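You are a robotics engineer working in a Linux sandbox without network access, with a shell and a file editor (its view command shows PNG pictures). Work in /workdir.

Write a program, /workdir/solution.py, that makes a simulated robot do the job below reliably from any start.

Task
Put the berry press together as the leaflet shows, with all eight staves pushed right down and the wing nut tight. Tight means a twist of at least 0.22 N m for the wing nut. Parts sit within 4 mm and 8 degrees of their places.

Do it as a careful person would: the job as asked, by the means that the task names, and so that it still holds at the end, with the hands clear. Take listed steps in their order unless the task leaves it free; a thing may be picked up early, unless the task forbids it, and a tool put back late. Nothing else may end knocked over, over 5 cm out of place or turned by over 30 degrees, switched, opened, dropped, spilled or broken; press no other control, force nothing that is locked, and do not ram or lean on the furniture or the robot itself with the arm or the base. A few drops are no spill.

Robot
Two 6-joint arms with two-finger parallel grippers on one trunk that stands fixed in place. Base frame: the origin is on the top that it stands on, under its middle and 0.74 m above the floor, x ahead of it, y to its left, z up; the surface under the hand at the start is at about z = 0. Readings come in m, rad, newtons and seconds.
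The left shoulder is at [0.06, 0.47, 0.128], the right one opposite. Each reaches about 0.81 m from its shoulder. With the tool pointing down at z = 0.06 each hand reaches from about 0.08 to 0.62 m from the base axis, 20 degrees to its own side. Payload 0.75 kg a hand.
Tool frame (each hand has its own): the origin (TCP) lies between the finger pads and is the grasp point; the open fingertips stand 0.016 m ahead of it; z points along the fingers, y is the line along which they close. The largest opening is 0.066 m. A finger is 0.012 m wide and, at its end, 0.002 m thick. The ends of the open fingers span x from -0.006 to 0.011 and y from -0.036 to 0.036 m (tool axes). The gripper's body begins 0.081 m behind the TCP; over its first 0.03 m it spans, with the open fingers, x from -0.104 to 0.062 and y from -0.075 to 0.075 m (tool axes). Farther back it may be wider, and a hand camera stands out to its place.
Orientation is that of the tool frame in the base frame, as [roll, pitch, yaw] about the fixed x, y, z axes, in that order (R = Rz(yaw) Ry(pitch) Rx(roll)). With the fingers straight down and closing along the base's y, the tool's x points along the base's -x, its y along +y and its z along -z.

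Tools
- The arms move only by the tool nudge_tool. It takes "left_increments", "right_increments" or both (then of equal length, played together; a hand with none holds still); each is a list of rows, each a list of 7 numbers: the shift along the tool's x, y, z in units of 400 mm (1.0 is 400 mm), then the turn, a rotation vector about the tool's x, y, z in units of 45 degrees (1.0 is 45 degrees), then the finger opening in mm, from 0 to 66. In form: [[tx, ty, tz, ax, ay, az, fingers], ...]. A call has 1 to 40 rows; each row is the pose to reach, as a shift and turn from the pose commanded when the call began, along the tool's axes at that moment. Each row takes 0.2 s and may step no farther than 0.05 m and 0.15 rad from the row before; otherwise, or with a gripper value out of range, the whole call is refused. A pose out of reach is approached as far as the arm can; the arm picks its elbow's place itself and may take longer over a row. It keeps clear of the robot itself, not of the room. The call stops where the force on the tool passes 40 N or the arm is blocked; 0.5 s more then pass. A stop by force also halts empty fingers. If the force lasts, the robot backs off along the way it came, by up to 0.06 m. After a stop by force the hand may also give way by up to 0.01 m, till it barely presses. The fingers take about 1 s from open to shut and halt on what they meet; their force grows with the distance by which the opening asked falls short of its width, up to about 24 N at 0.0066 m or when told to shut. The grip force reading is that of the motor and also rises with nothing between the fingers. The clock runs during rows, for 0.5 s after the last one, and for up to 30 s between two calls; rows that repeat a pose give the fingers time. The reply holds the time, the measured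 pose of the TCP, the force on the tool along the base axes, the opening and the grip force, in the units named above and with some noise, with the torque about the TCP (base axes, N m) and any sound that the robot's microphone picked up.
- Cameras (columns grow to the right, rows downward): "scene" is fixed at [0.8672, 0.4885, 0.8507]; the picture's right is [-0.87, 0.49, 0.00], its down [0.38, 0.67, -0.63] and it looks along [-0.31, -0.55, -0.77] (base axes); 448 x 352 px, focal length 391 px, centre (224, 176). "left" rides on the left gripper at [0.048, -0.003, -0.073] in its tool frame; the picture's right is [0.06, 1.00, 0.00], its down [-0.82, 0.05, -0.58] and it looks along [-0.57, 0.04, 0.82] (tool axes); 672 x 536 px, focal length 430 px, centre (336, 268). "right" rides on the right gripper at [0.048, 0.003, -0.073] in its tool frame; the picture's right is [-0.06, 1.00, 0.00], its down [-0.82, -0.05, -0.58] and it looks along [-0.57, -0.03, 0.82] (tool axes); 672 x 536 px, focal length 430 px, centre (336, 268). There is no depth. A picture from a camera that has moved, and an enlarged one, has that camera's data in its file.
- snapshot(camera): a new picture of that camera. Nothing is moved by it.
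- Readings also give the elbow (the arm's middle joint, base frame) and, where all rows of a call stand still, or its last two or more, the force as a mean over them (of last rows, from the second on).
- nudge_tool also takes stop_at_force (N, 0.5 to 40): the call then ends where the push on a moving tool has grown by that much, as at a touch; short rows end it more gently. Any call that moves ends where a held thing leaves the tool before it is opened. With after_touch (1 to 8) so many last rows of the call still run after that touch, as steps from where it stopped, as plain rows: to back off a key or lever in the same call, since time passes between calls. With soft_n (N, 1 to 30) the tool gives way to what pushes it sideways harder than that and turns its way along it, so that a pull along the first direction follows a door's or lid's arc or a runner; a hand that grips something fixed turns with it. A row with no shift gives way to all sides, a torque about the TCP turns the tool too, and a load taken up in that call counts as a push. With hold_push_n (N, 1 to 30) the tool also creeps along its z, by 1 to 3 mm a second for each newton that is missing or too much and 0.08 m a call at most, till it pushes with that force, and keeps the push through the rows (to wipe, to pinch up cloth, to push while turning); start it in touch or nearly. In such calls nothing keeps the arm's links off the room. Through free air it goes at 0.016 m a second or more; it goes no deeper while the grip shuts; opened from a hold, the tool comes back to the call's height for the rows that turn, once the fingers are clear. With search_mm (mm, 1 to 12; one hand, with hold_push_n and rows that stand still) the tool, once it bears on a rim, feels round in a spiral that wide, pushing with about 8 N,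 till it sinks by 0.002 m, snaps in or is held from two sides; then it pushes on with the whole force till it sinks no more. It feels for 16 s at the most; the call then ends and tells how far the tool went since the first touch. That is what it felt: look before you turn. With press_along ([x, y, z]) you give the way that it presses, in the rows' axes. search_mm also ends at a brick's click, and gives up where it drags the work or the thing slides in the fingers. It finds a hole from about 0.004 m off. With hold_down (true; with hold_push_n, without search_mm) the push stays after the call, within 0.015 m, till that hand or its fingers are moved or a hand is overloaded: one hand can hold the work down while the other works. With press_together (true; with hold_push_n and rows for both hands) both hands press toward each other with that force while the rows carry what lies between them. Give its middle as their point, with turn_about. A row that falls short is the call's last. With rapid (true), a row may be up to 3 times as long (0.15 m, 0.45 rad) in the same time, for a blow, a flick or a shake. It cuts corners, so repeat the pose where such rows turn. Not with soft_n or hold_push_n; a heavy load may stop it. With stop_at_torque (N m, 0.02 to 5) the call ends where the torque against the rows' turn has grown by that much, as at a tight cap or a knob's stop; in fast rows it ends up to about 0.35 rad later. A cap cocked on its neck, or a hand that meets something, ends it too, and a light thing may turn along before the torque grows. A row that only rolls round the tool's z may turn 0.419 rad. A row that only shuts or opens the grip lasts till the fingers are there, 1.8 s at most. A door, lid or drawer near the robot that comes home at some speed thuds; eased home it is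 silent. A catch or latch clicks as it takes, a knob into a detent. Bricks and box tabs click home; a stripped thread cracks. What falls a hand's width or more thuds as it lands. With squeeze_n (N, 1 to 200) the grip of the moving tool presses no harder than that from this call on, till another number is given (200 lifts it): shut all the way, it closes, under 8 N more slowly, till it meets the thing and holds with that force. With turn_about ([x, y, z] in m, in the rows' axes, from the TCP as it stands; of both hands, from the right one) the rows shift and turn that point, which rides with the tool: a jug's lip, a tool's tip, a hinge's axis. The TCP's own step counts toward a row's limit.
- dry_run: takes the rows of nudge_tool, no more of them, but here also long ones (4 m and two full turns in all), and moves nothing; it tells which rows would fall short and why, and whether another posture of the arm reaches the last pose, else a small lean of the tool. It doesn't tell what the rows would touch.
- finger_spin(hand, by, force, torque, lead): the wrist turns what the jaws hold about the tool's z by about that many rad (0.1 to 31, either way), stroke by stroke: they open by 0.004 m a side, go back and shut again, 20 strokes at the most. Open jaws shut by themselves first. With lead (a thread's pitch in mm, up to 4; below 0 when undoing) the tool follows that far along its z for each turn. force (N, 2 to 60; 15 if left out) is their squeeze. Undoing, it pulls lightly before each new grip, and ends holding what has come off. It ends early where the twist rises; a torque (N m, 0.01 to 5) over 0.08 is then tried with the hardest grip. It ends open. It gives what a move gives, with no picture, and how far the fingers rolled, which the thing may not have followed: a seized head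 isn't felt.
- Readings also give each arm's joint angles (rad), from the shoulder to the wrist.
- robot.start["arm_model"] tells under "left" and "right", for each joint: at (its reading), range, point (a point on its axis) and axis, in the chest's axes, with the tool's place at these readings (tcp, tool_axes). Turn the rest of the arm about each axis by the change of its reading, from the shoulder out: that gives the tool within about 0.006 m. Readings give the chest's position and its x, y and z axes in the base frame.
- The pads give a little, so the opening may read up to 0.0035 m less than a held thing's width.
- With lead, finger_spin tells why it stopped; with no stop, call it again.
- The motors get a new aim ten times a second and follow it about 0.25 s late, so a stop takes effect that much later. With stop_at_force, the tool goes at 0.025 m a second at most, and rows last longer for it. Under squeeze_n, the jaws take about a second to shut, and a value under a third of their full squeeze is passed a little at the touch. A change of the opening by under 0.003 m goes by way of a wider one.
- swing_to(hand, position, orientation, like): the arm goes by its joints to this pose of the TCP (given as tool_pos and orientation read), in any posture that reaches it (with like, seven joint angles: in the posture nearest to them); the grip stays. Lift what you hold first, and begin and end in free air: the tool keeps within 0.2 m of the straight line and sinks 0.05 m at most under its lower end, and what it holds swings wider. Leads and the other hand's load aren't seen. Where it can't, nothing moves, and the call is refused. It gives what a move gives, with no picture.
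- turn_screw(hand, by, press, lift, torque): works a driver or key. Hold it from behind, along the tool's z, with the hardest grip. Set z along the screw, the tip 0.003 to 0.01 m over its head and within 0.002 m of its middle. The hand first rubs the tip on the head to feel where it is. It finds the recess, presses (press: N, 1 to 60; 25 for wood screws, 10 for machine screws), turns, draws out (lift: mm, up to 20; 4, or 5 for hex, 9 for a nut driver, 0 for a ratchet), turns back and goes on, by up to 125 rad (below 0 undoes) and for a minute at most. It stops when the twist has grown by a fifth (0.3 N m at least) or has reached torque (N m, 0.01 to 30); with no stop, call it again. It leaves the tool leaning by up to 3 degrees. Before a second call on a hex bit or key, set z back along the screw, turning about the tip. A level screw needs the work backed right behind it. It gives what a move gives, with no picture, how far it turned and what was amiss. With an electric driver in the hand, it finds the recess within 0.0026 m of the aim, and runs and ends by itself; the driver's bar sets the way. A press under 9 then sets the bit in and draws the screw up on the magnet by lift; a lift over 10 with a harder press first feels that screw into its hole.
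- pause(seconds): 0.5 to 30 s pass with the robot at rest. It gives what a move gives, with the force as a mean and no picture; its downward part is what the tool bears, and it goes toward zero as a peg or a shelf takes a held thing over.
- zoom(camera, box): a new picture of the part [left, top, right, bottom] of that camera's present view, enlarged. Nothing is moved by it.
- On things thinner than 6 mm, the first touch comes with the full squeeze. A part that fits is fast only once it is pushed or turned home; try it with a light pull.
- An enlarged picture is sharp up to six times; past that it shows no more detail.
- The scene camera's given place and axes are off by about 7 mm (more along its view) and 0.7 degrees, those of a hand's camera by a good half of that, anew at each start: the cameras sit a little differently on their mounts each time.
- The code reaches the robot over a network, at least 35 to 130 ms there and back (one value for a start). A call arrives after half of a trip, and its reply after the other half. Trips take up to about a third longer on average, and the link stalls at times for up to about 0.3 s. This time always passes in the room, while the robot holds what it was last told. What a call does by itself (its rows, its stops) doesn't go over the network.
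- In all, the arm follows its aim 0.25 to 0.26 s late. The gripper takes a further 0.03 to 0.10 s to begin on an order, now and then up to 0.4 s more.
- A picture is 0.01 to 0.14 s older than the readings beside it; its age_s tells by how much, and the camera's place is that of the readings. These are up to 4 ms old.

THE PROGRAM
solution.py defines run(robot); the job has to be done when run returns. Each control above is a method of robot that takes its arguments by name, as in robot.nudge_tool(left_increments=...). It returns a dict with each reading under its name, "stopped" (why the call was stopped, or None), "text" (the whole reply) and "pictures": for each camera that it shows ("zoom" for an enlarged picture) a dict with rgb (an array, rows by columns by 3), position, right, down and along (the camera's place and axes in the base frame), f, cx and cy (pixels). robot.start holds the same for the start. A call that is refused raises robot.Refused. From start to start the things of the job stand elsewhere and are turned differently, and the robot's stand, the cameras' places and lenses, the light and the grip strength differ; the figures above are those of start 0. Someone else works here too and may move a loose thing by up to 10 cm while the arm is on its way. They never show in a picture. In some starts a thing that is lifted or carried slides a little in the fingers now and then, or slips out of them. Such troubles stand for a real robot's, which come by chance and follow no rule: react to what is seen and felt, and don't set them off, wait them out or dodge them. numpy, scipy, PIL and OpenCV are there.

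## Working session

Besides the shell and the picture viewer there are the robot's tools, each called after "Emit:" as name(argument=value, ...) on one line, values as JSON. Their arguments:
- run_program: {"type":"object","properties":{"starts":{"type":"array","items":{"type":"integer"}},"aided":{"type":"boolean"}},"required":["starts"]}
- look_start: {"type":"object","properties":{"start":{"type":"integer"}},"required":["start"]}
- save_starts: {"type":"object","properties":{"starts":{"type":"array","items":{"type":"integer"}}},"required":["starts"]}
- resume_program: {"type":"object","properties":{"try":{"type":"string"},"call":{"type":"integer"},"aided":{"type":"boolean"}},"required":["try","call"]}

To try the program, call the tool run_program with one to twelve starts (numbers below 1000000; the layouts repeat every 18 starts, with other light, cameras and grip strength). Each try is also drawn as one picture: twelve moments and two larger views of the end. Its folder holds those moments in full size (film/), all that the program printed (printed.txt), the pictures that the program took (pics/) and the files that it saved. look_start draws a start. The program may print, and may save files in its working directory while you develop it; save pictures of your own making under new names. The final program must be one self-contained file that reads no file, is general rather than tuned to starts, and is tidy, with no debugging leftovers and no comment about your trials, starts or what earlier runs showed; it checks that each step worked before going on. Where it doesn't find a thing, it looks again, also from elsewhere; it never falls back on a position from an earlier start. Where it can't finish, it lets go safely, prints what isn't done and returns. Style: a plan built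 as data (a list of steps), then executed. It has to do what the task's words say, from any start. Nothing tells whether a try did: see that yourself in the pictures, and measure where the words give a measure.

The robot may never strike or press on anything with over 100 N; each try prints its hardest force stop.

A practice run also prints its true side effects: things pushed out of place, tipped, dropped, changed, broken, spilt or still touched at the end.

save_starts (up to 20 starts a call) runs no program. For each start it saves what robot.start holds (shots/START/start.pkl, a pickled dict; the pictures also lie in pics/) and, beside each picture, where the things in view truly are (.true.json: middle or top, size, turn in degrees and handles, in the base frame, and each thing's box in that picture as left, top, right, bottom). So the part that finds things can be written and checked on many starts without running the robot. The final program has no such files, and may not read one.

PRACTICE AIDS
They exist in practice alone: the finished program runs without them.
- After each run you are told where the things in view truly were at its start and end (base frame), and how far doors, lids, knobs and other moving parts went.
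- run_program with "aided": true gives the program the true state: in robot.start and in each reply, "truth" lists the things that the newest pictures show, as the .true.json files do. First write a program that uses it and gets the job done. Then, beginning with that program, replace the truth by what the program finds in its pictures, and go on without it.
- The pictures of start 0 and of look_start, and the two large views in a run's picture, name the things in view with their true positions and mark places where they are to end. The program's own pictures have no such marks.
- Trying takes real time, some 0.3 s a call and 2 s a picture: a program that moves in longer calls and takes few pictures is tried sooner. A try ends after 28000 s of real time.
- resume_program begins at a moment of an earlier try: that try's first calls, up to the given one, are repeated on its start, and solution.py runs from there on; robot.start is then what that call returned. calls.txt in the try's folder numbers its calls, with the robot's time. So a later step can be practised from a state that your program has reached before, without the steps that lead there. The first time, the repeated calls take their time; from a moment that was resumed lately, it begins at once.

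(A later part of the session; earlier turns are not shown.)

```bash
cd /workdir && sed -n 222,392p src/k_*.py
```

```text
        touches = [(share, self.touching_pose(arm, top + share * (rim - top), obstacles)) for share in (0, 0.35, 0.7)]
        for (share, T), swing, length in itertools.product(touches, np.array([0, 25, -25, 50, -50]) * DEG, (0.08, 0.04)):
            stroke = rot(EZ * (outward + swing)) @ (-length * EX)
            q = None if T is None else arm.joints_for(moved(T, stroke), 0.02)
            if (q is not None and self.clearance(arm, q, obstacles, 0) > 2 * MM
                    and self.level(skin + stroke).max() <= self.level(skin).max()
                    and all(obstacles.gap([(thing.shape, moved(thing.pose, k * stroke))]) > 3 * MM for k in (0.5, 1))):
                yield T[2, 2] + share + 0.5 * abs(swing) - 10 * length, T, stroke

    def rake(self, thing):
        """Draws a thing that no hand can take hold of towards one of the arms."""
        options = [(*plan, arm) for arm in self.arms for plan in self.raking_plans(arm, thing)]
        if not options:
            raise Trouble(f"neither hand can get at the {thing.kind.name}")
        _, T, stroke, arm = min(options, key=lambda option: option[0])
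        start = thing.position
        self.make_way(arm)
        arm.opening = 30 * MM
        self.travel(arm, T @ shift(z=-STAND_OFF), T[:3, 2])
        if not self.sight(arm, thing):
            raise Trouble(f"the {thing.kind.name} is not where it was")
        arm.set_opening(0)
        T = moved(T, thing.position - start)
        ends = [moved(T, offset) for offset in (HOVER * EZ / 2, -PRESSING * EZ, stroke - PRESSING * EZ, stroke + HOVER * EZ)]
        self.travel(arm, ends[0])
        arm.follow([q for a, b in itertools.pairwise(ends) for q in arm.line(a, b, 4 * MM)], free=False)
        self.withdraw(arm, -STAND_OFF * T[:3, 2])
        thing.put(self.fallen_flat(thing.kind, moved(thing.pose, stroke)), spread_of(np.array([6, 6, 1]) * MM, 5 * DEG))
        arm.set_opening(30 * MM)
        self.sight(arm, thing)

    def towing_poses(self, arm, end, heading):
        """Poses that point one way and hold the spindle while the pan slides to an end; None if there are none."""
        obstacles, poses, last = self.standing(self.pan), [], 0
        for place in np.linspace(self.pan.position, end, 8):
            for pitch in sorted(np.arange(20, 80, 2) * DEG, key=lambda pitch: abs(pitch - last)):
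                axes = turn(EZ, heading) @ turn(EY, -pitch) @ pose(axes=DOWN)
                T = shift(*place) @ tool_at(SPINDLE, axes[:3, 2], axes[:3, 1])
                q = arm.joints_for(T, 0.08)
                if q is not None and abs(q[3]) < 1.7 and obstacles.gap(arm.bodies(q, 45 * MM)) > 9 * MM:
                    break
            else:
                return None
            poses.append(T)
            last = pitch
        return poses

    def tow(self, arm, poses):
        """Slides the pan along by its spindle."""
        pan, start = self.pan, self.pan.position
        self.make_way(arm)
        arm.opening = 45 * MM
        self.travel(arm, poses[0] @ shift(z=-STAND_OFF), poses[0][:3, 2])
        if not self.sight(arm, pan) or norm(pan.position - start) > 20 * MM:
            raise Trouble("the pan is not where it was")
        self.close_in(arm, moved(poses[0], pan.position - start))
        arm.set_opening(0)
        if arm.width < 6 * MM:
            raise Trouble("the fingers missed the spindle")
        grip = apply(inv(arm.pose), pan.position + SPINDLE.centre)
        goals = [q for a, b in itertools.pairwise([arm.pose_at(arm.goal), *poses[1:]]) for q in arm.line(a, b)]
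        for _ in range(4):
            arm.follow(goals + goals[-1:], free=False)
            short = (poses[-1][:3, 3] - arm.position) * [1, 1, 0]
            if not 10 * MM < norm(short) < 60 * MM or arm.joints_for(moved(arm.pose_at(arm.goal), short)) is None:
                break
            goals = arm.onward(0.8 * short)
        arm.relax()
        stands = pose([*apply(arm.pose, grip)[:2], BOARD_TOP], pan.pose)
        arm.set_opening(45 * MM)
        self.withdraw(arm, -0.07 * arm.pose[:3, 2])
        pan.put(stands, spread_of(np.array([4, 4, 0.3]) * MM, np.array([0.3, 0.3, 15]) * DEG))
        pan.found = False
        self.search([pan])

    def bring_pan(self):
        """Clears the way and slides the pan to the site; where the builder cannot get at it, the helper brings it nearer."""
        self.empty_hands(self.arms)
        self.search(self.things)
        for thing in self.choose_site():
            self.search([thing])
            self.relay(thing, self.builder)
        if self.pan_is_near():
            return
        start, swings = self.pan.position, np.array([-8, 0, *range(10, 81, 10)]) * DEG
        for arm, share in [(self.builder, 1)] + [(self.helper, share) for share in (0.6, 0.45, 0.3, 0.15)]:
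            for heading in heading_of(start - arm.shoulder) - arm.side * swings:
                poses = self.towing_poses(arm, start + share * (self.site - start), heading)
                if poses:
                    return self.tow(arm, poses)
        raise Trouble("the pan is out of reach")

    def pan_is_near(self):
        return self.pan.found and norm((self.pan.position - self.site)[:2]) < 20 * MM

    # ---- getting a part into the builder's hand

    def base_of(self, seat):
        return self.all(seat.base)[0]

    def seat_plan(self, seat, thing, held, width):
        """The best of the seat's equal poses for a thing held like this, and how far above it the hand must let go."""
        base, obstacles = self.base_of(seat).pose, self.standing(thing)
        top = SPINDLE_TOP - PAN_FLOOR + 5 * MM if seat.kind is CAGE else seat.entry
        for drop in (0, 4 * MM, 8 * MM, 12 * MM)[:4 if seat.kind in (TUBE, CAGE) else 1]:
            goals = [(0, moved(base @ seat.local @ like, drop * EZ)) for like in seat.kind.likes()]
            goals = [(cost, goal) for cost, goal in goals if (goal @ held)[2, 2] < (-0.985 if seat.kind is NUT else -0.7)]
            plan = best_goal(self.builder, held, width + 7 * MM, goals, (0, top + 25 * MM - drop),
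                             lambda _, bodies: obstacles.gap(bodies) > 1.2 * MM)
            if plan:
                return inv(base) @ moved(plan[1], -drop * EZ), drop
        return None

    def direct_grasp(self, seat, thing):
        upright = free_grasps(self.builder, thing, self.standing(thing), lambda g: slant(thing.kind, g.held) < MOST_SLANT[thing.kind])
        return next((g for g in itertools.islice(upright, 30) if self.seat_plan(seat, thing, g.held, g.pinch.width)), None)

    def fetch(self, seat):
        """Gets a part for the seat into the builder's hand, by way of the table if it must."""
        self.empty_hands([self.helper])
        self.search(self.loose(seat.kind))
        thing = min(self.loose(seat.kind), key=lambda t: norm(t.position - self.builder.shoulder))
        for _ in range(5):
            self.search([thing])
            grasp = self.direct_grasp(seat, thing)
            if grasp:
                self.make_way(self.builder)
                return self.pick(self.builder, thing, grasp)
            self.relay(thing, self.builder)
        raise Trouble(f"the {thing.kind.name} cannot be taken the right way")

    def make_out(self, view, arm):
        """Learns how the held thing lies in the fingers; if that is not to be seen, the thing goes back on the table."""
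        thing = arm.held
        if not self.see_held(view, arm) and not self.see_held(arm.snapshot(), arm):
            self.set_aside(arm, self.helper if thing.kind is STAVE else self.builder)
            raise Trouble(f"the {thing.kind.name} was not to be made out in the fingers")

    def meeting_poses(self, held, taken):
        """Poses for a thing between the hands, with the builder's tool slanting down to it from its own side."""
        across = -self.builder.side
        side = unit(cross(held[:3, 2], taken[:3, 2]))
        for heading, tilt in itertools.product(np.array([45, 65, 85]) * DEG, np.array([40, 50]) * DEG):
            along = np.array([np.cos(heading) * np.sin(tilt), across * np.sin(heading) * np.sin(tilt), -np.cos(tilt)])
            level = unit(cross(along, EZ))
            axes = np.c_[along, level, cross(along, level)] @ np.array([taken[:3, 2], side, cross(taken[:3, 2], side)])
            for roll in (0, 0.35, -0.35, np.pi, np.pi + 0.35, np.pi - 0.35):
                turned = rot(along * roll) @ axes
                if turned[2] @ held[:3, 2] < -0.4:
                    for x, y, z in itertools.product(np.arange(0.38, 0.59, 0.04), np.arange(-0.12, 0.13, 0.04), (0.12, 0.16, 0.2)):
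                        yield pose([x, across * y, z], turned)

    def meeting_plan(self, thing, held, width):
        """Where the helper can hold a thing out, and the builder's pose and pinch on it; the last place used is liked best."""
        room, ways = self.standing(thing), ways_to_take(thing.kind, held, width)
        for batch in (ways[:2], ways[2:10:2], ways[10:60:8]):
            options = []
            for spot, taken in batch:
                for T in self.meeting_poses(held, taken):
                    joints = [self.helper.joints_for(T @ held, 0.15)]
                    joints += [self.builder.joints_for(T @ taken @ shift(z=-back), 0.15) for back in (0, STAND_OFF) if joints[0] is not None]
                    if all(q is not None for q in joints):
                        strain = sum(0.4 * abs(q[3]) + 3 * max(0, 0.55 - q[4]) + 0.1 * abs(q[5]) + 3 * max(0, 0.8 - q[2]) for q in joints)
                        familiar = 0 if self.meeting is None else 5 * norm(T[:3, 3] - self.meeting)
                        options.append((strain + 5 * T[2, 3] + familiar, T, taken, spot, joints))
            for _, T, taken, spot, joints in sorted(options, key=lambda option: option[0])[:400]:
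                postures = [arm.bodies(q, 40 * MM) for arm, q in zip((self.helper, self.builder, self.builder), joints)]
                if all(min(room.gap(bodies), room.height(bodies)) > 22 * MM for bodies in postures):
                    return T, taken, spot
        return None
```

```bash
cd /workdir && cat src/g_*.py src/h_*.py
```

```text
# ---------------------------------------------------------------- the arms

UPPER_ARM, FOREARM, HAND = np.hypot(0.06, 0.3), 0.3, 0.1997
ELBOW_BEND = np.arctan2(0.06, 0.3)
JOINT_LOW = np.array([-2.9, -1.7, ELBOW_BEND + 0.18, -2.9, 0.2, -2.98])
JOINT_HIGH = np.array([2.9, 1.21, 2.9, 2.9, 2.12, 2.98])
SLIDING_LAG = np.array([3, 10, 8, 3, 4, 3]) * 1e-3
ROLL_STIFFNESS = 7.3
WOBBLE = spread_of(0.5 * MM, 0.15 * DEG)
WIDE_OPEN = 66 * MM
DOWN = np.diag([-1.0, 1.0, -1.0])


def linkage(shoulder, q):
    """The poses of the upper arm, the forearm and the tool, and the tool's Jacobian."""
    side = np.sign(shoulder[1])
    base = rot(-side * q[0] * EZ)
    upper = pose(shoulder, base @ rot((q[1] + ELBOW_BEND) * EY))
    fore = pose(shoulder + UPPER_ARM * upper[:3, 2], base @ rot((q[1] + q[2]) * EY))
    rolled = fore[:3, :3] @ rot(-side * q[3] * EZ)
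    axes = rolled @ rot(q[4] * EY) @ rot(-side * q[5] * EZ)
    wrist = fore[:3, 3] + FOREARM * fore[:3, 2]
    tool = pose(wrist + HAND * axes[:, 2], axes)
    hinges = np.array([-side * EZ, base[:, 1], base[:, 1], -side * fore[:3, 2], rolled[:, 1], -side * axes[:, 2]])
    levers = tool[:3, 3] - [shoulder, shoulder, fore[:3, 3], wrist, wrist, wrist]
    return upper, fore, tool, np.vstack([np.cross(hinges, levers).T, hinges.T])


def solve_joints(shoulder, T):
    """The joint angles, elbow up and wrist bent down, that put the tool at T; None if it is too far."""
    side = np.sign(shoulder[1])
    wrist = T[:3, 3] - HAND * T[:3, 2] - shoulder
    cosine = (wrist @ wrist - UPPER_ARM ** 2 - FOREARM ** 2) / (2 * UPPER_ARM * FOREARM)
    if abs(cosine) > 1:
        return None
    bend, heading = np.arccos(cosine), heading_of(wrist)
    lean = np.arctan2(norm(wrist[:2]), wrist[2]) - np.arctan2(FOREARM * np.sin(bend), UPPER_ARM + FOREARM * cosine)
    rest = rot(-(lean + bend) * EY) @ rot(-heading * EZ) @ T[:3, :3]
    return np.array([-side * heading, lean - ELBOW_BEND, bend + ELBOW_BEND, -side * np.arctan2(rest[1, 2], rest[0, 2]),
                     np.arccos(np.clip(rest[2, 2], -1, 1)), -side * np.arctan2(rest[2, 1], -rest[2, 0])])


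def burden(q):
    """How much of its own weight the arm bears at the shoulder and at the elbow, each up to 1."""
    return np.array([(np.sin(q[1] + ELBOW_BEND) + np.sin(q[1] + q[2])) / 2, np.sin(q[1] + q[2])])


def hand_bodies(T, opening):
    return [(FINGERS[side], T @ shift(y=side * opening / 2)) for side in (-1, 1)] + [(PALM, T)]


class Arm:
    """An arm with soft, sticky joints whose true pose is somewhat off its readings.

    Its errors in the belief: six joint offsets, a shift of its base, two sags, and a wobble that fades as it moves.
    """

    def __init__(self, robot, belief, name):
        self.robot, self.belief, self.name = robot, belief, name
        self.side = 1 if name == "left" else -1
        self.shoulder = np.array([0.06, 0.47 * self.side, 0.128])
        lasting = np.r_[np.array([1.3, 1.1, 1.3, 3, 2.6, 4]) * DEG, [3 * MM] * 3, [0.5 * DEG] * 2]
        self.errors, self.span = np.zeros(17), belief.add(self, np.diag(np.r_[lasting ** 2, np.diag(WOBBLE)]))
        self.q = np.delete(robot.start[f"{name}_joint angles"], 2)
        self.read(robot.start)
        self.goal, self.command, self.in_step = self.q.copy(), self.q.copy(), False
        self.way, self.trim = np.ones(6, int), np.zeros((2, 6))
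        self.opening, self.held, self.hold, self.fingers_seen = min(self.width, WIDE_OPEN), None, None, False
        self.mount = inv(self.as_read(self.q)) @ View.of(robot.start["pictures"][name]).camera
        self.camera = Frame(belief, self, self.mount, spread_of(3.5 * MM, 0.45 * DEG))

    # ---- where it is

    def correct(self, change):
        self.errors += change

    def offsets(self, q):
        return self.errors[:6] + np.r_[0, self.errors[9:11] * burden(q), 0, 0, 0]

    def as_read(self, q):
        return linkage(self.shoulder, q)[2]

    def pose_at(self, q):
        return nudged(moved(self.as_read(q + self.offsets(q)), self.errors[6:9]), self.errors[11:])

    @property
    def pose(self):
        return self.pose_at(self.q)

    @property
    def position(self):
        return self.pose[:3, 3]

    def rates(self):
        jacobian = linkage(self.shoulder, self.q + self.offsets(self.q))[3]
        rates = self.belief.blank()
        rates[:, self.span] = np.c_[jacobian, np.eye(6, 3), jacobian[:, 1:3] * burden(self.q), np.eye(6)]
        return rates

    def joints_for(self, T, margin=0.0):
        """The readings at which the tool truly is at T, or None if it cannot get there."""
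        q = solve_joints(self.shoulder, moved(nudged(T, -self.errors[11:]), -self.errors[6:9]))
        if q is None:
            return None
        q = q - self.offsets(q)
        q[5] = wrap(q[5])
        return q if np.all((q > JOINT_LOW + margin) & (q < JOINT_HIGH - margin / 4)) else None

    def must_reach(self, T):
        q = self.joints_for(T)
        if q is None:
            raise Trouble(f"the {self.name} arm cannot reach {T[:3, 3].round(3)}")
        return q

    def raised(self, q, height):
        """Joint angles with the tool so much higher, drawn in as far as that takes."""
        T = self.pose_at(q)
        for inward in np.arange(0, 0.3, 0.01) if height else ():
            above = self.joints_for(moved(T, height * EZ + inward * unit((self.shoulder - T[:3, 3]) * [1, 1, 0])))
            if above is not None and abs(above[5] - q[5]) < 1:
                return above
        return np.clip(q + height * np.array([0, -2.2, 0, 0, 1.8, 0]), JOINT_LOW, JOINT_HIGH) if height else q

    def bodies(self, q=None, opening=None):
        q, opening = self.q if q is None else q, self.width if opening is None else opening
        upper, fore = linkage(self.shoulder, q + self.offsets(q))[:2]
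        return hand_bodies(self.pose_at(q), opening) + [(LINK, upper), (LINK, fore)]

    def read(self, reply):
        self.width = reply[f"{self.name}_gripper_width"]
        self.wrench = np.r_[reply[f"{self.name}_contact_force"], reply[f"{self.name}_wrist_torque"]]
        axes = Rotation.from_euler("xyz", reply[f"{self.name}_orientation"]).as_matrix()
        self.read_pose(pose(reply[f"{self.name}_tool_pos"], axes), np.delete(reply[f"{self.name}_joint angles"], 2))

    def read_pose(self, T, q):
        _, _, tool, jacobian = linkage(self.shoulder, q)
        weighted = jacobian.T * np.repeat([1, 0.05], 3)
        q = q + np.linalg.solve(weighted @ jacobian + 1e-3 * np.eye(6), weighted @ step_between(tool, T))
        kept = np.exp(-norm(q - self.q) / 0.6 - 0.12 * min(1, norm(q - self.q) / 0.01))
        self.q = q
        self.errors[11:] *= kept
        span, rates = slice(self.span.stop - 6, self.span.stop), self.belief.blank()
        rates[:, span] = kept * np.eye(6)
        self.belief.redefine(span, rates, (1 - kept ** 2) * WOBBLE)

    def snapshot(self):
        view = View.of(self.robot.snapshot(camera=self.name)["pictures"][self.name])
        self.read_pose(view.camera @ inv(self.mount), self.q)
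        view.camera = self.camera.pose
        return view

    # ---- how it moves

    def aim(self, goal):
        """The command that leaves the joints at goal when they arrive the way they last went."""
        sag = np.r_[0, [0.024, 0.006] * burden(goal), 0, 0.002, 0]
        return goal - sag + SLIDING_LAG * (2 * self.way - 1) + self.trim[self.way, range(6)]

    def send(self, commands, **options):
        """Plays joint commands as rows, in as few calls as it takes; returns the last reply."""
        commands = list(commands)
        while True:
            start, rows = self.as_read(self.command), []
            while commands and len(rows) < 40 and (not rows or norm(rows[-1][3:6]) < 3.4):
                step = step_between(self.as_read(self.command), self.as_read(commands[0]))
                most = 0.4 if np.array_equal(self.command[:5], commands[0][:5]) else 0.14
                share = min(1, 0.047 / (norm(step[:3]) + 1e-9), most / (norm(step[3:]) + 1e-9))
                self.command = commands.pop(0) if share == 1 else self.command + (commands[0] - self.command) * min(share, 0.7)
                local = inv(start) @ self.as_read(self.command)
                rows.append([*(local[:3, 3] / 0.4).tolist(), *(rotvec(local) / (45 * DEG)).tolist(), round(self.opening / MM, 2)])
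            reply = self.call("nudge_tool", **{f"{self.name}_increments": rows}, **options)
            if reply["stopped"]:
                self.lose_step()
            if reply["stopped"] and not options:
                raise Trouble(f"the {self.name} arm was stopped: {reply['stopped']}")
            if reply["stopped"] or not commands:
                return reply

    def call(self, control, **arguments):
        try:
            reply = getattr(self.robot, control)(**arguments)
        except self.robot.Refused as refusal:
            raise Trouble(f"{control} was refused: {refusal}") from refusal
        self.read(reply)
        return reply

    def lose_step(self):
        """After a call that chose its own end, the command is known only roughly."""
        self.goal, self.in_step = self.q.copy(), False
        self.command = self.aim(self.goal)

    def regain_step(self):
        T = self.as_read(self.command)
        self.call("swing_to", hand=self.name, position=T[:3, 3].tolist(), like=np.insert(self.command, 2, 0).tolist(),
                  orientation=Rotation.from_matrix(T[:3, :3]).as_euler("xyz").tolist())
        self.in_step = True

    def follow(self, goals, free=True, **options):
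        """Leads the joints through goals, one a row. A free run teaches how far they come to rest off their aim."""
        commands, run = [], np.zeros(6)
        for goal, ahead in zip(goals, [*goals[2:], goals[-1], goals[-1]]):
            way = np.where(np.abs(ahead - self.goal) > 1.5e-3, ahead > self.goal, self.way)
            way = np.where(np.abs(goal - self.goal) > 1e-3, goal > self.goal, way)
            run = run * (way == self.way) + np.abs(goal - self.goal)
            self.way, self.goal = way, goal
            commands.append(self.aim(goal))
        reply = self.send(commands, **options)
        if free and self.in_step:
            error = np.clip(self.goal - self.q, -0.03, 0.03) * (run > 0.008)
            self.trim += 0.3 * error
            self.trim[self.way, range(6)] += 0.45 * error
        return reply

    def sweep(self, start, end, pace=0.04):
        """Goals along a straight way of the joints, easing in and out."""
        poses = [self.as_read(q) for q in np.linspace(start, end, 5)]
        steps = np.abs([step_between(a, b) for a, b in itertools.pairwise(poses)])
        length = 4 * max(max(norm(s[:3]) / pace, norm(s[3:]) / 0.135) for s in steps)
        strides = np.r_[0.4, 0.75, np.ones(max(0, int(np.ceil(length - 2.3)))), 0.75, 0.4] if length > 0.5 else np.ones(1)
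        return [start + (end - start) * share for share in np.cumsum(strides) / strides.sum()]

    def line(self, start, end, pace=8 * MM):
        """Goals along a straight way of the tool."""
        step = step_between(start, end)
        count = int(max(2, np.ceil(norm(step[:3]) / pace), np.ceil(norm(step[3:]) / 0.1)))
        return [self.must_reach(nudged(start, step * k / count)) for k in range(1, count + 1)]

    def onward(self, offset, pace=8 * MM):
        """Goals that carry on from the last one by an offset of the tool."""
        start = self.pose_at(self.goal)
        return self.line(start, moved(start, offset), pace)

    def run_up(self, T, direction, length=12 * MM):
        """Goals that come to T along a direction, with every joint sliding, as it must to end where it is told."""
        goal = self.must_reach(T)
        before = self.joints_for(moved(T, -length * direction))
        if before is None:
            before = 2 * goal - self.must_reach(moved(T, length * direction))
        lead = goal - before
        lead = np.where(lead < -1e-3, -1, 1) * np.maximum(np.abs(lead), 0.013)
        return [goal - lead * share for share in (1, 1, 0.7, 0.45, 0.2, 0, 0)]

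    def miss(self, T, point, direction):
        """How far a point (in the tool's frame) lies sideways of where it would with the tool at T."""
        return norm(cross(apply(T, point) - apply(self.pose, point), direction))

    def settle(self, T, direction, point, tolerance, tries=2):
        """Comes to T again and again until a point on the tool lies within a tolerance of its line."""
        for _ in range(tries):
            error = step_between(self.pose, T)
            if self.miss(T, point, direction) < tolerance and norm(error[:3]) < 3 * MM and norm(error[3:]) < 1.2 * DEG:
                return
            goals = self.run_up(T, direction)
            self.follow(self.sweep(self.goal, goals[0], 0.015) + goals[1:])

    def roll_to(self, angle):
        """Turns the last joint alone."""
        angles = np.linspace(self.goal[5], angle, 2 + int(abs(angle - self.goal[5]) / 0.36))[1:]
        self.follow([np.r_[self.goal[:5], a] for a in (*angles, angle, angle)], free=False)

    def relax(self):
        """Stops pushing: the command comes back to where the joints are."""
        self.goal = self.q.copy()
        calm = self.aim(self.goal) - SLIDING_LAG * (2 * self.way - 1)
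        self.send(np.linspace(self.command, calm, 4)[1:])

    def set_opening(self, opening):
        self.opening = float(np.clip(opening, 0, WIDE_OPEN))
        self.send([self.command])


# ---------------------------------------------------------------- the table and what is on it

KIT = {PAN: 1, CAGE: 1, STAVE: 8, TUBE: 1, PLATE: 1, BLOCK: 2, COLLAR: 1, NUT: 1}
SURE_MATCH = {PAN: 0.4, CAGE: 0.45, STAVE: 0.6, TUBE: 0.56, PLATE: 0.5, BLOCK: 0.62, COLLAR: 0.65, NUT: 0.5}


class Obstacles:
    """Points on everything that a moving arm must keep off, and the board and table under them."""

    def __init__(self, bodies, board):
        self.points = np.vstack([apply(T, shape.skin) for shape, T in bodies])
        self.board = board

    def gap(self, bodies, far=0.03):
        centre = bodies[0][1][:3, 3]
        near = self.points[np.abs(self.points - centre).max(1) < 0.26]
        return min(shape.distance(T, self.points if shape is LINK else near, far) for shape, T in bodies)

    def height(self, bodies):
        points = np.vstack([apply(T, shape.skin) for shape, T in bodies if shape is not LINK])
        points = points[points[:, 2] < points[:, 2].min() + BOARD_TOP]
        return min(points[:, 2].min(), np.maximum(beyond_board(self.board, points), points[:, 2] - BOARD_TOP).min())


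class World:
    def __init__(self, robot):
        self.robot, self.belief = robot, Belief()
        self.arms = [Arm(robot, self.belief, name) for name in ("left", "right")]
        self.overview = View.of(robot.start["pictures"]["scene"])
        self.scene = Frame(self.belief, None, self.overview.camera,
                           spread_of(np.array([7, 7, 11]) * MM, 0.7 * DEG, self.overview.camera))
        self.board = Frame(self.belief, None, np.eye(4), np.zeros((6, 6)))
        self.leaflet = np.eye(4)
        self.things = [Thing(self.belief, kind) for kind, number in KIT.items() for _ in range(number)]

    def all(self, kind):
        return [thing for thing in self.things if thing.kind is kind]

    def bodies(self, without=()):
        """Everything known but the board, less some things and arms."""
        bodies = [thing.body for thing in self.things if thing.found and thing not in without]
        return bodies + [b for arm in self.arms if arm not in without for b in arm.bodies()] + [(LEAFLET, self.leaflet)]

    def obstacles(self, *without):
        return Obstacles(self.bodies(without), self.board.pose)

    def level(self, points, inset=0.0):
        return BOARD_TOP * (beyond_board(self.board.pose, points) < -inset)

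    # ---- pictures

    def zoom(self, point, size):
        """An enlarged picture from the scene camera of so large a neighbourhood of a point."""
        view = self.overview
        view.camera = self.scene.pose
        whole = np.array([view.width, view.height])
        box = np.round(whole * np.clip(size * view.f / norm(point - view.eye) / view.height, 1 / 6, 1))
        low = np.clip(np.round(view.project(point) - box / 2), 0, whole - box)
        return self.enlarged(low, low + box)

    def enlarged(self, low, high):
        reply = self.robot.zoom(camera="scene", box=[int(x) for x in (*low, *high)])
        view = View.of(reply["pictures"]["zoom"])
        view.camera = self.scene.pose
        return view

    def mosaic(self, places, times=4):
        """One large picture of the places, made of enlarged ones."""
        small = self.overview
        small.camera = self.scene.pose
        size = np.array([small.width, small.height])
        rgb = cv2.resize(small.rgb, None, fx=times, fy=times, interpolation=cv2.INTER_CUBIC)
        mask = np.ones(rgb.shape[:2], bool)
        pixels = small.project([p + [*corner, z] for p in places for corner in centred(CELL, CELL) / 1.5 for z in (0, 0.05)])
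        for tile in np.unique(pixels[small.shows(pixels)] * times // size, axis=0).astype(int):
            (u, v), (width, height) = tile * size, size
            picture = self.enlarged(tile * size // times, (tile + 1) * size // times).rgb
            rgb[v:v + height, u:u + width] = cv2.resize(picture, (int(width), int(height)))
            mask[v + 3:v + height - 3, u + 3:u + width - 3] = False
        return View(rgb, small.f * times, (small.centre + 0.5) * times - 0.5, self.scene.pose, mask)

    # ---- learning from pictures

    def doubt(self, camera, frame):
        """How the frame's pose, as the camera sees it, depends on the belief's errors."""
        return frame.rates() - carry(camera.position, frame.position) @ camera.rates()

    def match(self, view, camera, frame, bodies, others, slack=0.0):
        """Fits bodies that move with a frame to a view, within the doubt about that frame and some slack."""
        view.camera = camera.pose
        rates, ray = self.doubt(camera, frame), frame.position - view.eye
        across = 0.12 * MM + 0.25 * norm(ray) / view.f
        noise = spread_of(np.array([across, across, 0.005 * norm(ray)]), across / bodies[0][0].radius, aligning(EZ, ray))
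        before = rates @ self.belief.spread @ rates.T + noise + slack
        found = fit(view, bodies, frame.position, before, others)
        return replace(found, score=found.score * (found.count >= 30), before=before)

    def learn(self, camera, frame, found):
        self.belief.absorb(self.doubt(camera, frame), found.before, found.step, 0.997 * found.spread + 0.003 * found.before)

    def observe(self, view, camera, frame, bodies, others, slack=0.0, least=0.42):
        """Learns from a match if it is good enough."""
        found = self.match(view, camera, frame, bodies, others, slack)
        if found.score >= least:
            self.learn(camera, frame, found)
        return found.score >= least

    def see(self, view, camera, thing, least=0.42, slips=(), group=None, learn=True):
        """Learns where a thing is, by itself or by a group of things that move with it.

        Slips are the spreads, small to large, by which it may have moved; a move has to match clearly better.
        """
        group = group or [thing] + [other for other in self.things if other.parent is thing and thing.kind is CAGE]
        scene = view, camera, thing, [t.body for t in group], self.bodies(group)
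        best, moved_by = self.match(*scene), np.zeros((6, 6))
        for number, slip in enumerate(slips):
            if number == 0 or best.score < least + 0.08:
                other = self.match(*scene, slip)
                if other.score > best.score + 0.04:
                    best, moved_by = other, slip
        if best.score >= least and (learn or moved_by.any()):
            thing.loosen(moved_by)
            self.learn(camera, thing, best)
        return best.score >= least

    def in_sight(self, view, without=()):
        """The things that stand in a view, the nearest first."""
        things = [t for t in self.things if t.found and t not in without and t.parent not in self.arms
                  and (t.position - view.eye) @ view.camera[:3, 2] > 0.03 and view.shows(view.project([t.position]), 20)[0]]
        return sorted(things, key=lambda t: norm(t.position - view.eye))

    def look(self, arm, without=(), landmarks=2):
        """A picture from a hand, with that hand's pose set right by the things that show in it."""
        view = arm.snapshot()
        if not arm.fingers_seen:
            arm.fingers_seen = self.see_fingers(view, arm)
        things = self.in_sight(view, without)
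        if things:
            rates = self.doubt(arm.camera, things[0])[:3]
            if np.trace(rates @ self.belief.spread @ rates.T) > (7 * MM) ** 2:
                bodies = [t.body for t in things] + [(BOARD, self.board.pose)]
                self.observe(view, arm.camera, things[0], bodies, self.bodies(things), spread_of(1.5 * MM, 0.5 * DEG), 0.3)
        for thing in [t for t in things if not t.fitted or t.kind is CAGE][:landmarks]:
            self.see(view, arm.camera, thing, 0.55)
        view.camera = arm.camera.pose
        return view

    def see_fingers(self, view, arm):
        return self.observe(view, arm.camera, arm, hand_bodies(arm.pose, arm.width)[:2], [], spread_of(0.4 * MM, 0.3 * DEG), 0.5)

    def ground(self, thing):
        """Learns from the fact that a loose thing rests on the board or the table."""
        T = thing.pose
        up = max((sign * T[:3, :3] @ rest[2, :3] for rest in thing.kind.rests for sign in (1, -1)), key=lambda v: v[2])
        if thing.kind.fold == 0 and abs(T[2, 2]) < 0.7:
            up = unit(EZ - T[2, 2] * T[:3, 2])
        edge = abs(beyond_board(self.board.pose, thing.position))
        tilt = rotvec(aligning(up, EZ))
        if norm(tilt) < (12 if edge > thing.shape.radius else 4) * DEG and edge > 12 * MM:
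            drop = self.level(thing.position) + thing.kind.height(rot(tilt) @ T[:3, :3]) - T[2, 3]
            self.belief.measure(thing.rates()[2:5], np.r_[drop, tilt[:2]], [0.3 * MM, 0.3 * DEG, 0.3 * DEG])
        else:
            skin = apply(T, thing.shape.skin)
            self.belief.measure(thing.rates()[2:3], np.r_[(self.level(skin, 5 * MM) - skin[:, 2]).max()], [2.5 * MM])

    # ---- finding things

    def find_board(self):
        """Finds the board ahead of the robot and the leaflet behind it, in the scene camera's picture."""
        view, hands = self.overview, [b for arm in self.arms for b in arm.bodies()]

        def best(shape, guesses, spread):
            view.camera = self.scene.pose
            fits = [(fit(view, [(shape, T)], T[:3, 3], spread, hands), T) for T in guesses]
            match, T = max(fits, key=lambda pair: pair[0].score * pair[0].count ** 0.3)
            if match.score < 0.3:
                raise Trouble("the board and the leaflet are not to be seen")
            T = nudged(T, match.step)
            return pose([*T[:2, 3], 0], turn(EZ, heading_of(T[:, 0])))

        guesses = [shift(x, y) for x in np.arange(0.42, 0.63, 0.04) for y in np.arange(-0.1, 0.11, 0.05)]
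        board = best(BOARD, guesses, spread_of(np.array([20, 25, 10]) * MM, np.array([0.6, 0.6, 2.5]) * DEG))
        self.board.put(board, spread_of(np.array([30, 30, 0.1]) * MM, np.array([0.02, 0.02, 2]) * DEG))
        self.observe(view, self.scene, self.board, [(BOARD, board)], hands, least=0.3)
        guesses = [self.board.pose @ shift(-0.23, y) for y in np.arange(-0.16, 0.17, 0.08)]
        self.leaflet = best(LEAFLET, guesses, spread_of(np.array([15, 30, 1]) * MM, np.array([0.3, 0.3, 6]) * DEG))

    def cells(self, centre=None, within=0.0):
        """The middles of the squares in which the table is searched."""
        board = self.board.pose
        places = apply(board, [[x, y, 0] for x in (np.arange(5) - 2.75) * CELL for y in (np.arange(10) - 4.5) * CELL])
        places[:, 2] = (BOARD_TOP + self.level(places, 0.03)) / 2
        if centre is not None:
            places = places[np.abs(places - centre)[:, :2].max(1) < within + CELL / 2]
        return list(places)

    def discover(self, view, camera, places, things, leniency=0.0):
        """Searches places in a view for those of the things that are not found yet."""
        for large in (True, False, False):
            missing = [t for t in things if not t.found and (t.kind.twins > 1) == large]
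            if not missing:
                continue
            view.camera = camera.pose
            known = self.bodies()
            wanted = {kind: sum(t.kind is kind for t in missing) for kind in dict.fromkeys(t.kind for t in missing)}
            matches = spot(covered(view, known), wanted, self.board.pose, places, known)
            taken = [outline_of(view, *t.body) for t in self.in_sight(view) if t.kind.twins == 1]
            seen_from, count = view.camera, len(taken)
            for score, kind, T in sorted(matches, key=lambda m: -m[0] - 3 * m[1].shape.radius):
                thing = next((t for t in missing if t.kind is kind and not t.found), None)
                view.camera = seen_from
                outline = outline_of(view, kind.shape, T)
                if thing and score > SURE_MATCH[kind] - leniency and all(shared(outline, other) < 0.45 for other in taken):
                    taken.append(outline)
                    self.note(view, camera, thing, camera.pose @ inv(seen_from) @ T)
            if len(taken) == count and not large:
                return

    def note(self, view, camera, thing, T):
        """Takes a thing as found at T in a view."""
        ray = T[:3, 3] - camera.position
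        thing.put(T, spread_of(np.array([3 * MM, 3 * MM, 3 * MM + 0.01 * norm(ray)]), 4 * DEG, aligning(EZ, ray)), camera)
        thing.attach(None)
        thing.seen = thing.found = True
        self.see(view, camera, thing, 0.3)
        self.ground(thing)
```

```bash
cd /workdir && cat src/f_*.py src/e_*.py
```

```text
# ---------------------------------------------------------------- finding things anywhere in a picture

CELL = 0.115


def beyond_board(board, points):
    """How far points lie outside the board's outline (below 0 inside it)."""
    return (np.abs(apply(inv(board), points)[..., :2]) - BOARD_SIZE / 2).max(-1)


def tints(rgb):
    """Lightness, redness and yellowness."""
    return np.log(np.asarray(rgb, np.float32) + 10) @ np.float32([[0.5, 1, 0], [0.5, -1, 1], [0, 0, -1]])


def board_tint(view, board):
    grid = np.stack(np.meshgrid(*[np.linspace(-0.5, 0.5, 70) * size for size in BOARD_SIZE], BOARD_TOP), -1)
    pixels = view.project(apply(board, grid.reshape(-1, 3)))
    u, v = pixels[view.shows(pixels)].round().astype(int).T
    return np.median(tints(view.rgb[v, u]), 0) if len(u) > 30 else tints([210, 160, 100])


def likeness(kind, rgb, reference):
    """How well colours suit a kind of thing, from 0 to 1; a glare says little either way."""
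    middle, leeway = np.float32(kind.tint)
    suit = np.exp(-0.5 * (((tints(rgb) - reference - middle) / leeway) ** 2).sum(-1))
    return np.maximum(suit, 0.5 * (np.asarray(rgb)[..., :2].min(-1) > 245))


def face_pixels(view, shape, T, count=50):
    """Pixels that lie well within a shape's picture."""
    inner = np.vstack([piece.mean(0) + share * (piece - piece.mean(0)) for piece in shape.pieces for share in (0.6, 0.8)])
    return view.project(apply(T, inner[np.random.default_rng(0).permutation(len(inner))[:count]]))


def mouth_pixel(view, shape, T):
    """Where a view looks into the shape's bore, or None."""
    facing = unit(view.eye - T[:3, 3]) @ T[:3, 2]
    if shape.mouths and abs(facing) > 0.25:
        return view.project(apply(T, [EZ * shape.mouths[int(facing > 0)]]))
    return None


def dark_spots(view, scale):
    """How much each pixel lies in a dark patch of about a bore's size, from 0 to 1."""
    light = cv2.GaussianBlur(tints(view.rgb)[..., 0], (0, 0), 1.2 * MM * scale)
    wide, near = (np.ones((int(size * scale) | 1,) * 2, np.uint8) for size in (20 * MM, 8 * MM))
    return np.clip(cv2.dilate(cv2.morphologyEx(light, cv2.MORPH_BLACKHAT, wide), near) / 0.6, 0, 1)


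def outline_of(view, shape, T):
    return cv2.convexHull(np.clip(view.project(apply(T, shape.corners)), -9999, 9999).astype(np.float32))


def lying_ways(kind, board, place):
    """Groups of ways in which a kind of thing may be turned at a place: flat, or leaning off the board's edge."""
    ways = [(np.eye(4), rest) for rest in kind.rests]
    local = apply(inv(board), place)
    for k in range(2):
        if abs(abs(local[k]) - BOARD_SIZE[k] / 2) < CELL / 2 + 0.02:
            ways += [(turn(cross(EZ, board[:3, k]) * np.sign(local[k]), lean), kind.rests[0]) for lean in kind.leans]
    for tilt, rest in ways:
        if rest is UPRIGHT:
            span = 2 * np.pi / (kind.fold * kind.twins) if kind.fold else 0.1
        else:
            span = np.pi if kind.flips else 2 * np.pi
        yield [tilt @ turn(EZ, yaw) @ rest for yaw in np.arange(0, span - 0.01, 9 * DEG)]


def candidates_in_cell(view, kinds, board, place, reference):
    """The best matches [(merit, kind, pose)] of the kinds' outlines and colours in one square of the table."""
    square = place + np.c_[centred(CELL, CELL), np.zeros(4)]
    if ((square - view.eye) @ view.camera[:3, 2]).min() < 0.05 or not view.shows(view.project([*square, place])).any():
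        return
    scale = view.f / ((place - view.eye) @ view.camera[:3, 2])
    shrink = max(1, round(1.3 * MM * scale))
    border = int(max(kind.shape.radius + norm(kind.shape.middle) for kind in kinds) * scale / shrink) + 25
    near = view.part(view.project(square), border * shrink, shrink)
    if near is None:
        return
    corners = np.clip(near.project(square), 0, [near.width - 1, near.height - 1]).astype(int)
    low, size = corners.min(0), np.ptp(corners, axis=0) + 1

    def windows(maps):
        padded = np.pad(maps, [(0, 0)] * (maps.ndim - 2) + [(border, border)] * 2)
        return np.lib.stride_tricks.sliding_window_view(padded, size[::-1], (-2, -1))

    def starts(pixels):
        return tuple((low + border + np.round(pixels - near.project(place)).astype(int).clip(-border, border)).T[::-1])

    def merits(kind, T, suits):
        _, pixels, normals, _ = visible_edges(near, kind.shape, T, most=int(60 + 1500 * kind.shape.radius), clipped=False)
        (v, u), bins = starts(pixels), direction_bins(normals)
        main = np.abs(normals @ np.linalg.eigh(normals.T @ normals)[1][:, 1]) > 0.85
        a, b = (edges[bins[g], v[g], u[g]].sum(0, np.int16) / np.float32(128 * max(g.sum(), 8)) for g in (main, ~main))
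        merit = (0.6 * np.minimum(a, b) + 0.2 * (a + b)) * (0.4 + suits[starts(face_pixels(near, kind.shape, T, 16))].mean(0))
        mouth = mouth_pixel(near, kind.shape, T)
        return merit * (0.75 if mouth is None else 0.3 + 0.7 * dark[starts(mouth)][0])

    edges = near.edge_maps(2).astype(np.int16)
    edges = windows(edges - edges.sum(0, np.int16) // (2 * BINS))
    dark = windows(dark_spots(near, scale / shrink))
    for kind in kinds:
        suits = likeness(kind, cv2.blur(near.rgb, (3, 3)), reference).astype(np.float32) * ~near.mask
        if cv2.blur(suits, (9, 9)).max() < 0.25:
            continue
        suits = windows(suits)
        for ways in lying_ways(kind, board, place):
            poses = [pose(place + EZ * kind.height(way), way) for way in ways]
            every = np.array([merits(kind, T, suits) for T in poses])
            best = every.max(0)
            for v, u in np.argwhere((best == cv2.dilate(best, np.ones((15, 15), np.uint8))) & (best > 0.14)):
                T = moved(poses[every[:, v, u].argmax()], near.on_level(low + [u, v], place[2]) - place)
                yield float(best[v, u]), kind, T


def shared(outline, other):
    """The share of a convex outline's area that another covers."""
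    return cv2.intersectConvexConvex(outline, other)[0] / max(cv2.contourArea(outline), 1)


def covered(view, bodies):
    """The view with the bodies' outlines masked."""
    mask = view.mask.astype(np.uint8)
    for shape, T in bodies:
        for corners in shape.pieces:
            points = apply(T, corners)
            if ((points - view.eye) @ view.camera[:3, 2]).min() > 5 * MM:
                cv2.fillConvexPoly(mask, cv2.convexHull(view.project(points).round().astype(np.int32)), 1)
    grown = cv2.dilate(mask, np.ones((5, 5), np.uint8)) > 0
    return View(view.rgb, view.f, view.centre, view.camera, grown)


def best_twin(view, kind, T, others):
    """Of the turns in which a thing looks much the same, the one that matches best."""
    near = view.part(view.project(apply(T, kind.shape.corners)), 30)

    def score(twin):
        _, pixels, normals, _ = visible_edges(near, kind.shape, twin, others)
        gaps, strengths = near.edges_across(pixels, normals, 3)
        return np.mean(strengths * np.exp(-0.5 * (gaps / 2) ** 2))

    return max((T @ turn(EZ, 2 * np.pi * k / (kind.fold * kind.twins)) for k in range(kind.twins)), key=score)


def colour_score(view, kind, T, reference):
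    """How well the colours in a thing's picture, and the darkness of its bore, suit it: from 0.3 to 1."""
    pixels = face_pixels(view, kind.shape, T)
    near = view.part(pixels, 40)
    u, v = pixels[view.shows(pixels)].round().astype(int).T
    if near is None or not len(u):
        return 0.3
    score = min(1, 0.45 + 1.5 * np.percentile(likeness(kind, view.rgb[v, u], reference), 60))
    mouth = mouth_pixel(near, kind.shape, T)
    if mouth is not None and near.shows(mouth)[0]:
        u, v = mouth[0].round().astype(int)
        score *= min(1, 0.65 + 0.7 * dark_spots(near, view.f / norm(T[:3, 3] - view.eye))[v, u])
    return float(score)


def refined(view, kind, T, board, others, reference):
    """A rough match made exact: (score, kind, pose)."""
    leaning = kind.leans and abs(beyond_board(board, T[:3, 3])) < kind.shape.radius + 0.01
    tilt = (7 if leaning else 0.7) * DEG
    spread = spread_of(3 * MM, np.array([tilt, tilt, 5 * DEG]))
    match = fit(view, [(kind.shape, T)], T[:3, 3], spread, others)
    if kind.twins > 1 and match.score > 0.3:
        T = best_twin(view, kind, nudged(T, match.step), others)
        match = fit(view, [(kind.shape, T)], T[:3, 3], spread / 2, others)
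    T = nudged(T, match.step)
    whole = len(visible_edges(view, kind.shape, T, clipped=False)[0])
    return match.score * min(1, match.count / (0.6 * whole + 1)) * colour_score(view, kind, T, reference), kind, T


def spot(view, wanted, board, places, others):
    """Matches [(score, kind, pose)] for the wanted things {kind: number}, the best first."""
    reference = board_tint(view, board)
    rough = sorted((c for place in places for c in candidates_in_cell(view, list(wanted), board, place, reference)),
                   key=lambda c: -c[0])
    matches = []
    for kind, number in wanted.items():
        sites = []
        for T in (c[2] for c in rough if c[1] is kind):
            site = next((s for s in sites if norm(T[:3, 3] - s[0][:3, 3]) < max(20 * MM, 0.5 * kind.shape.radius)), None)
            if site is None and len(sites) < number + (2 if kind.twins > 1 else 4):
                sites.append([T])
            elif site and all(norm(np.abs(T[2, :3]) - np.abs(other[2, :3])) > 0.15 for other in site):
                site.append(T)
        for site in sites:
            best = refined(view, kind, site[0], board, others, reference)
            for T in site[1:4]:
                if best[0] < 0.7:
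                    best = max(best, refined(view, kind, T, board, others, reference), key=lambda m: m[0])
            matches.append(best)
    return sorted(matches, key=lambda m: -m[0])


# ---------------------------------------------------------------- what is known, and how well

class Belief:
    """One Kalman filter over the errors of the arms, the cameras and the things."""

    def __init__(self):
        self.spread, self.members = np.zeros((0, 0)), []

    def add(self, member, spread):
        start = len(self.spread)
        self.spread = np.pad(self.spread, (0, len(spread)))
        self.spread[start:, start:] = spread
        self.members.append(member)
        return slice(start, len(self.spread))

    def blank(self):
        return np.zeros((6, len(self.spread)))

    def redefine(self, span, rates, noise):
        """The errors in span become rates @ errors, plus new noise."""
        mixed = rates @ self.spread
        self.spread[span], self.spread[:, span] = mixed, mixed.T
        self.spread[span, span] = mixed @ rates.T + noise

    def absorb(self, rates, before, step, after):
        """Takes in that rates @ errors, with the spread before, turned out as step with the spread after."""
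        gain = np.linalg.solve(before, rates @ self.spread).T
        self.spread -= gain @ (before - after) @ gain.T
        self.spread = (self.spread + self.spread.T) / 2
        change = gain @ step
        for member in self.members:
            member.correct(change[member.span])

    def measure(self, rates, value, deviations):
        before = rates @ self.spread @ rates.T + np.diag(np.square(deviations))
        self.absorb(rates, before, value, 0 * before)


class Frame:
    """A pose that is known roughly, in the base frame or riding on a parent."""

    def __init__(self, belief, parent, local, spread):
        self.belief, self.parent, self.local = belief, parent, local
        self.span = belief.add(self, spread)

    def correct(self, change):
        self.local = nudged(self.local, change)

    @property
    def pose(self):
        return self.local if self.parent is None else self.parent.pose @ self.local

    @property
    def position(self):
        return self.pose[:3, 3]

    def parent_axes(self):
        return np.eye(6) if self.parent is None else np.kron(np.eye(2), self.parent.pose[:3, :3])

    def rates_on(self, parent):
        """How a point here would move with the belief's errors if it rode on parent."""
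        return self.belief.blank() if parent is None else carry(parent.pose[:3, 3], self.position) @ parent.rates()

    def rates(self):
        rates = self.rates_on(self.parent)
        rates[:, self.span] += self.parent_axes()
        return rates

    def put(self, T, spread, parent=None):
        """Forgets the old pose: it is at T, with that spread (base axes) against the parent."""
        self.parent, self.local = parent, T if parent is None else inv(parent.pose) @ T
        self.belief.redefine(self.span, self.belief.blank(), 0)
        self.loosen(spread)

    def attach(self, parent):
        T, rates = self.pose, self.rates() - self.rates_on(parent)
        self.parent, self.local = parent, T if parent is None else inv(parent.pose) @ T
        self.belief.redefine(self.span, self.parent_axes().T @ rates, 0)

    def loosen(self, spread):
        self.belief.spread[self.span, self.span] += self.parent_axes().T @ spread @ self.parent_axes()


class Thing(Frame):
    def __init__(self, belief, kind):
        super().__init__(belief, None, np.eye(4), np.zeros((6, 6)))
        self.kind, self.shape = kind, kind.shape
        self.seen = self.found = self.fitted = False
        self.left_at = []

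    @property
    def body(self):
        return self.shape, self.pose
```

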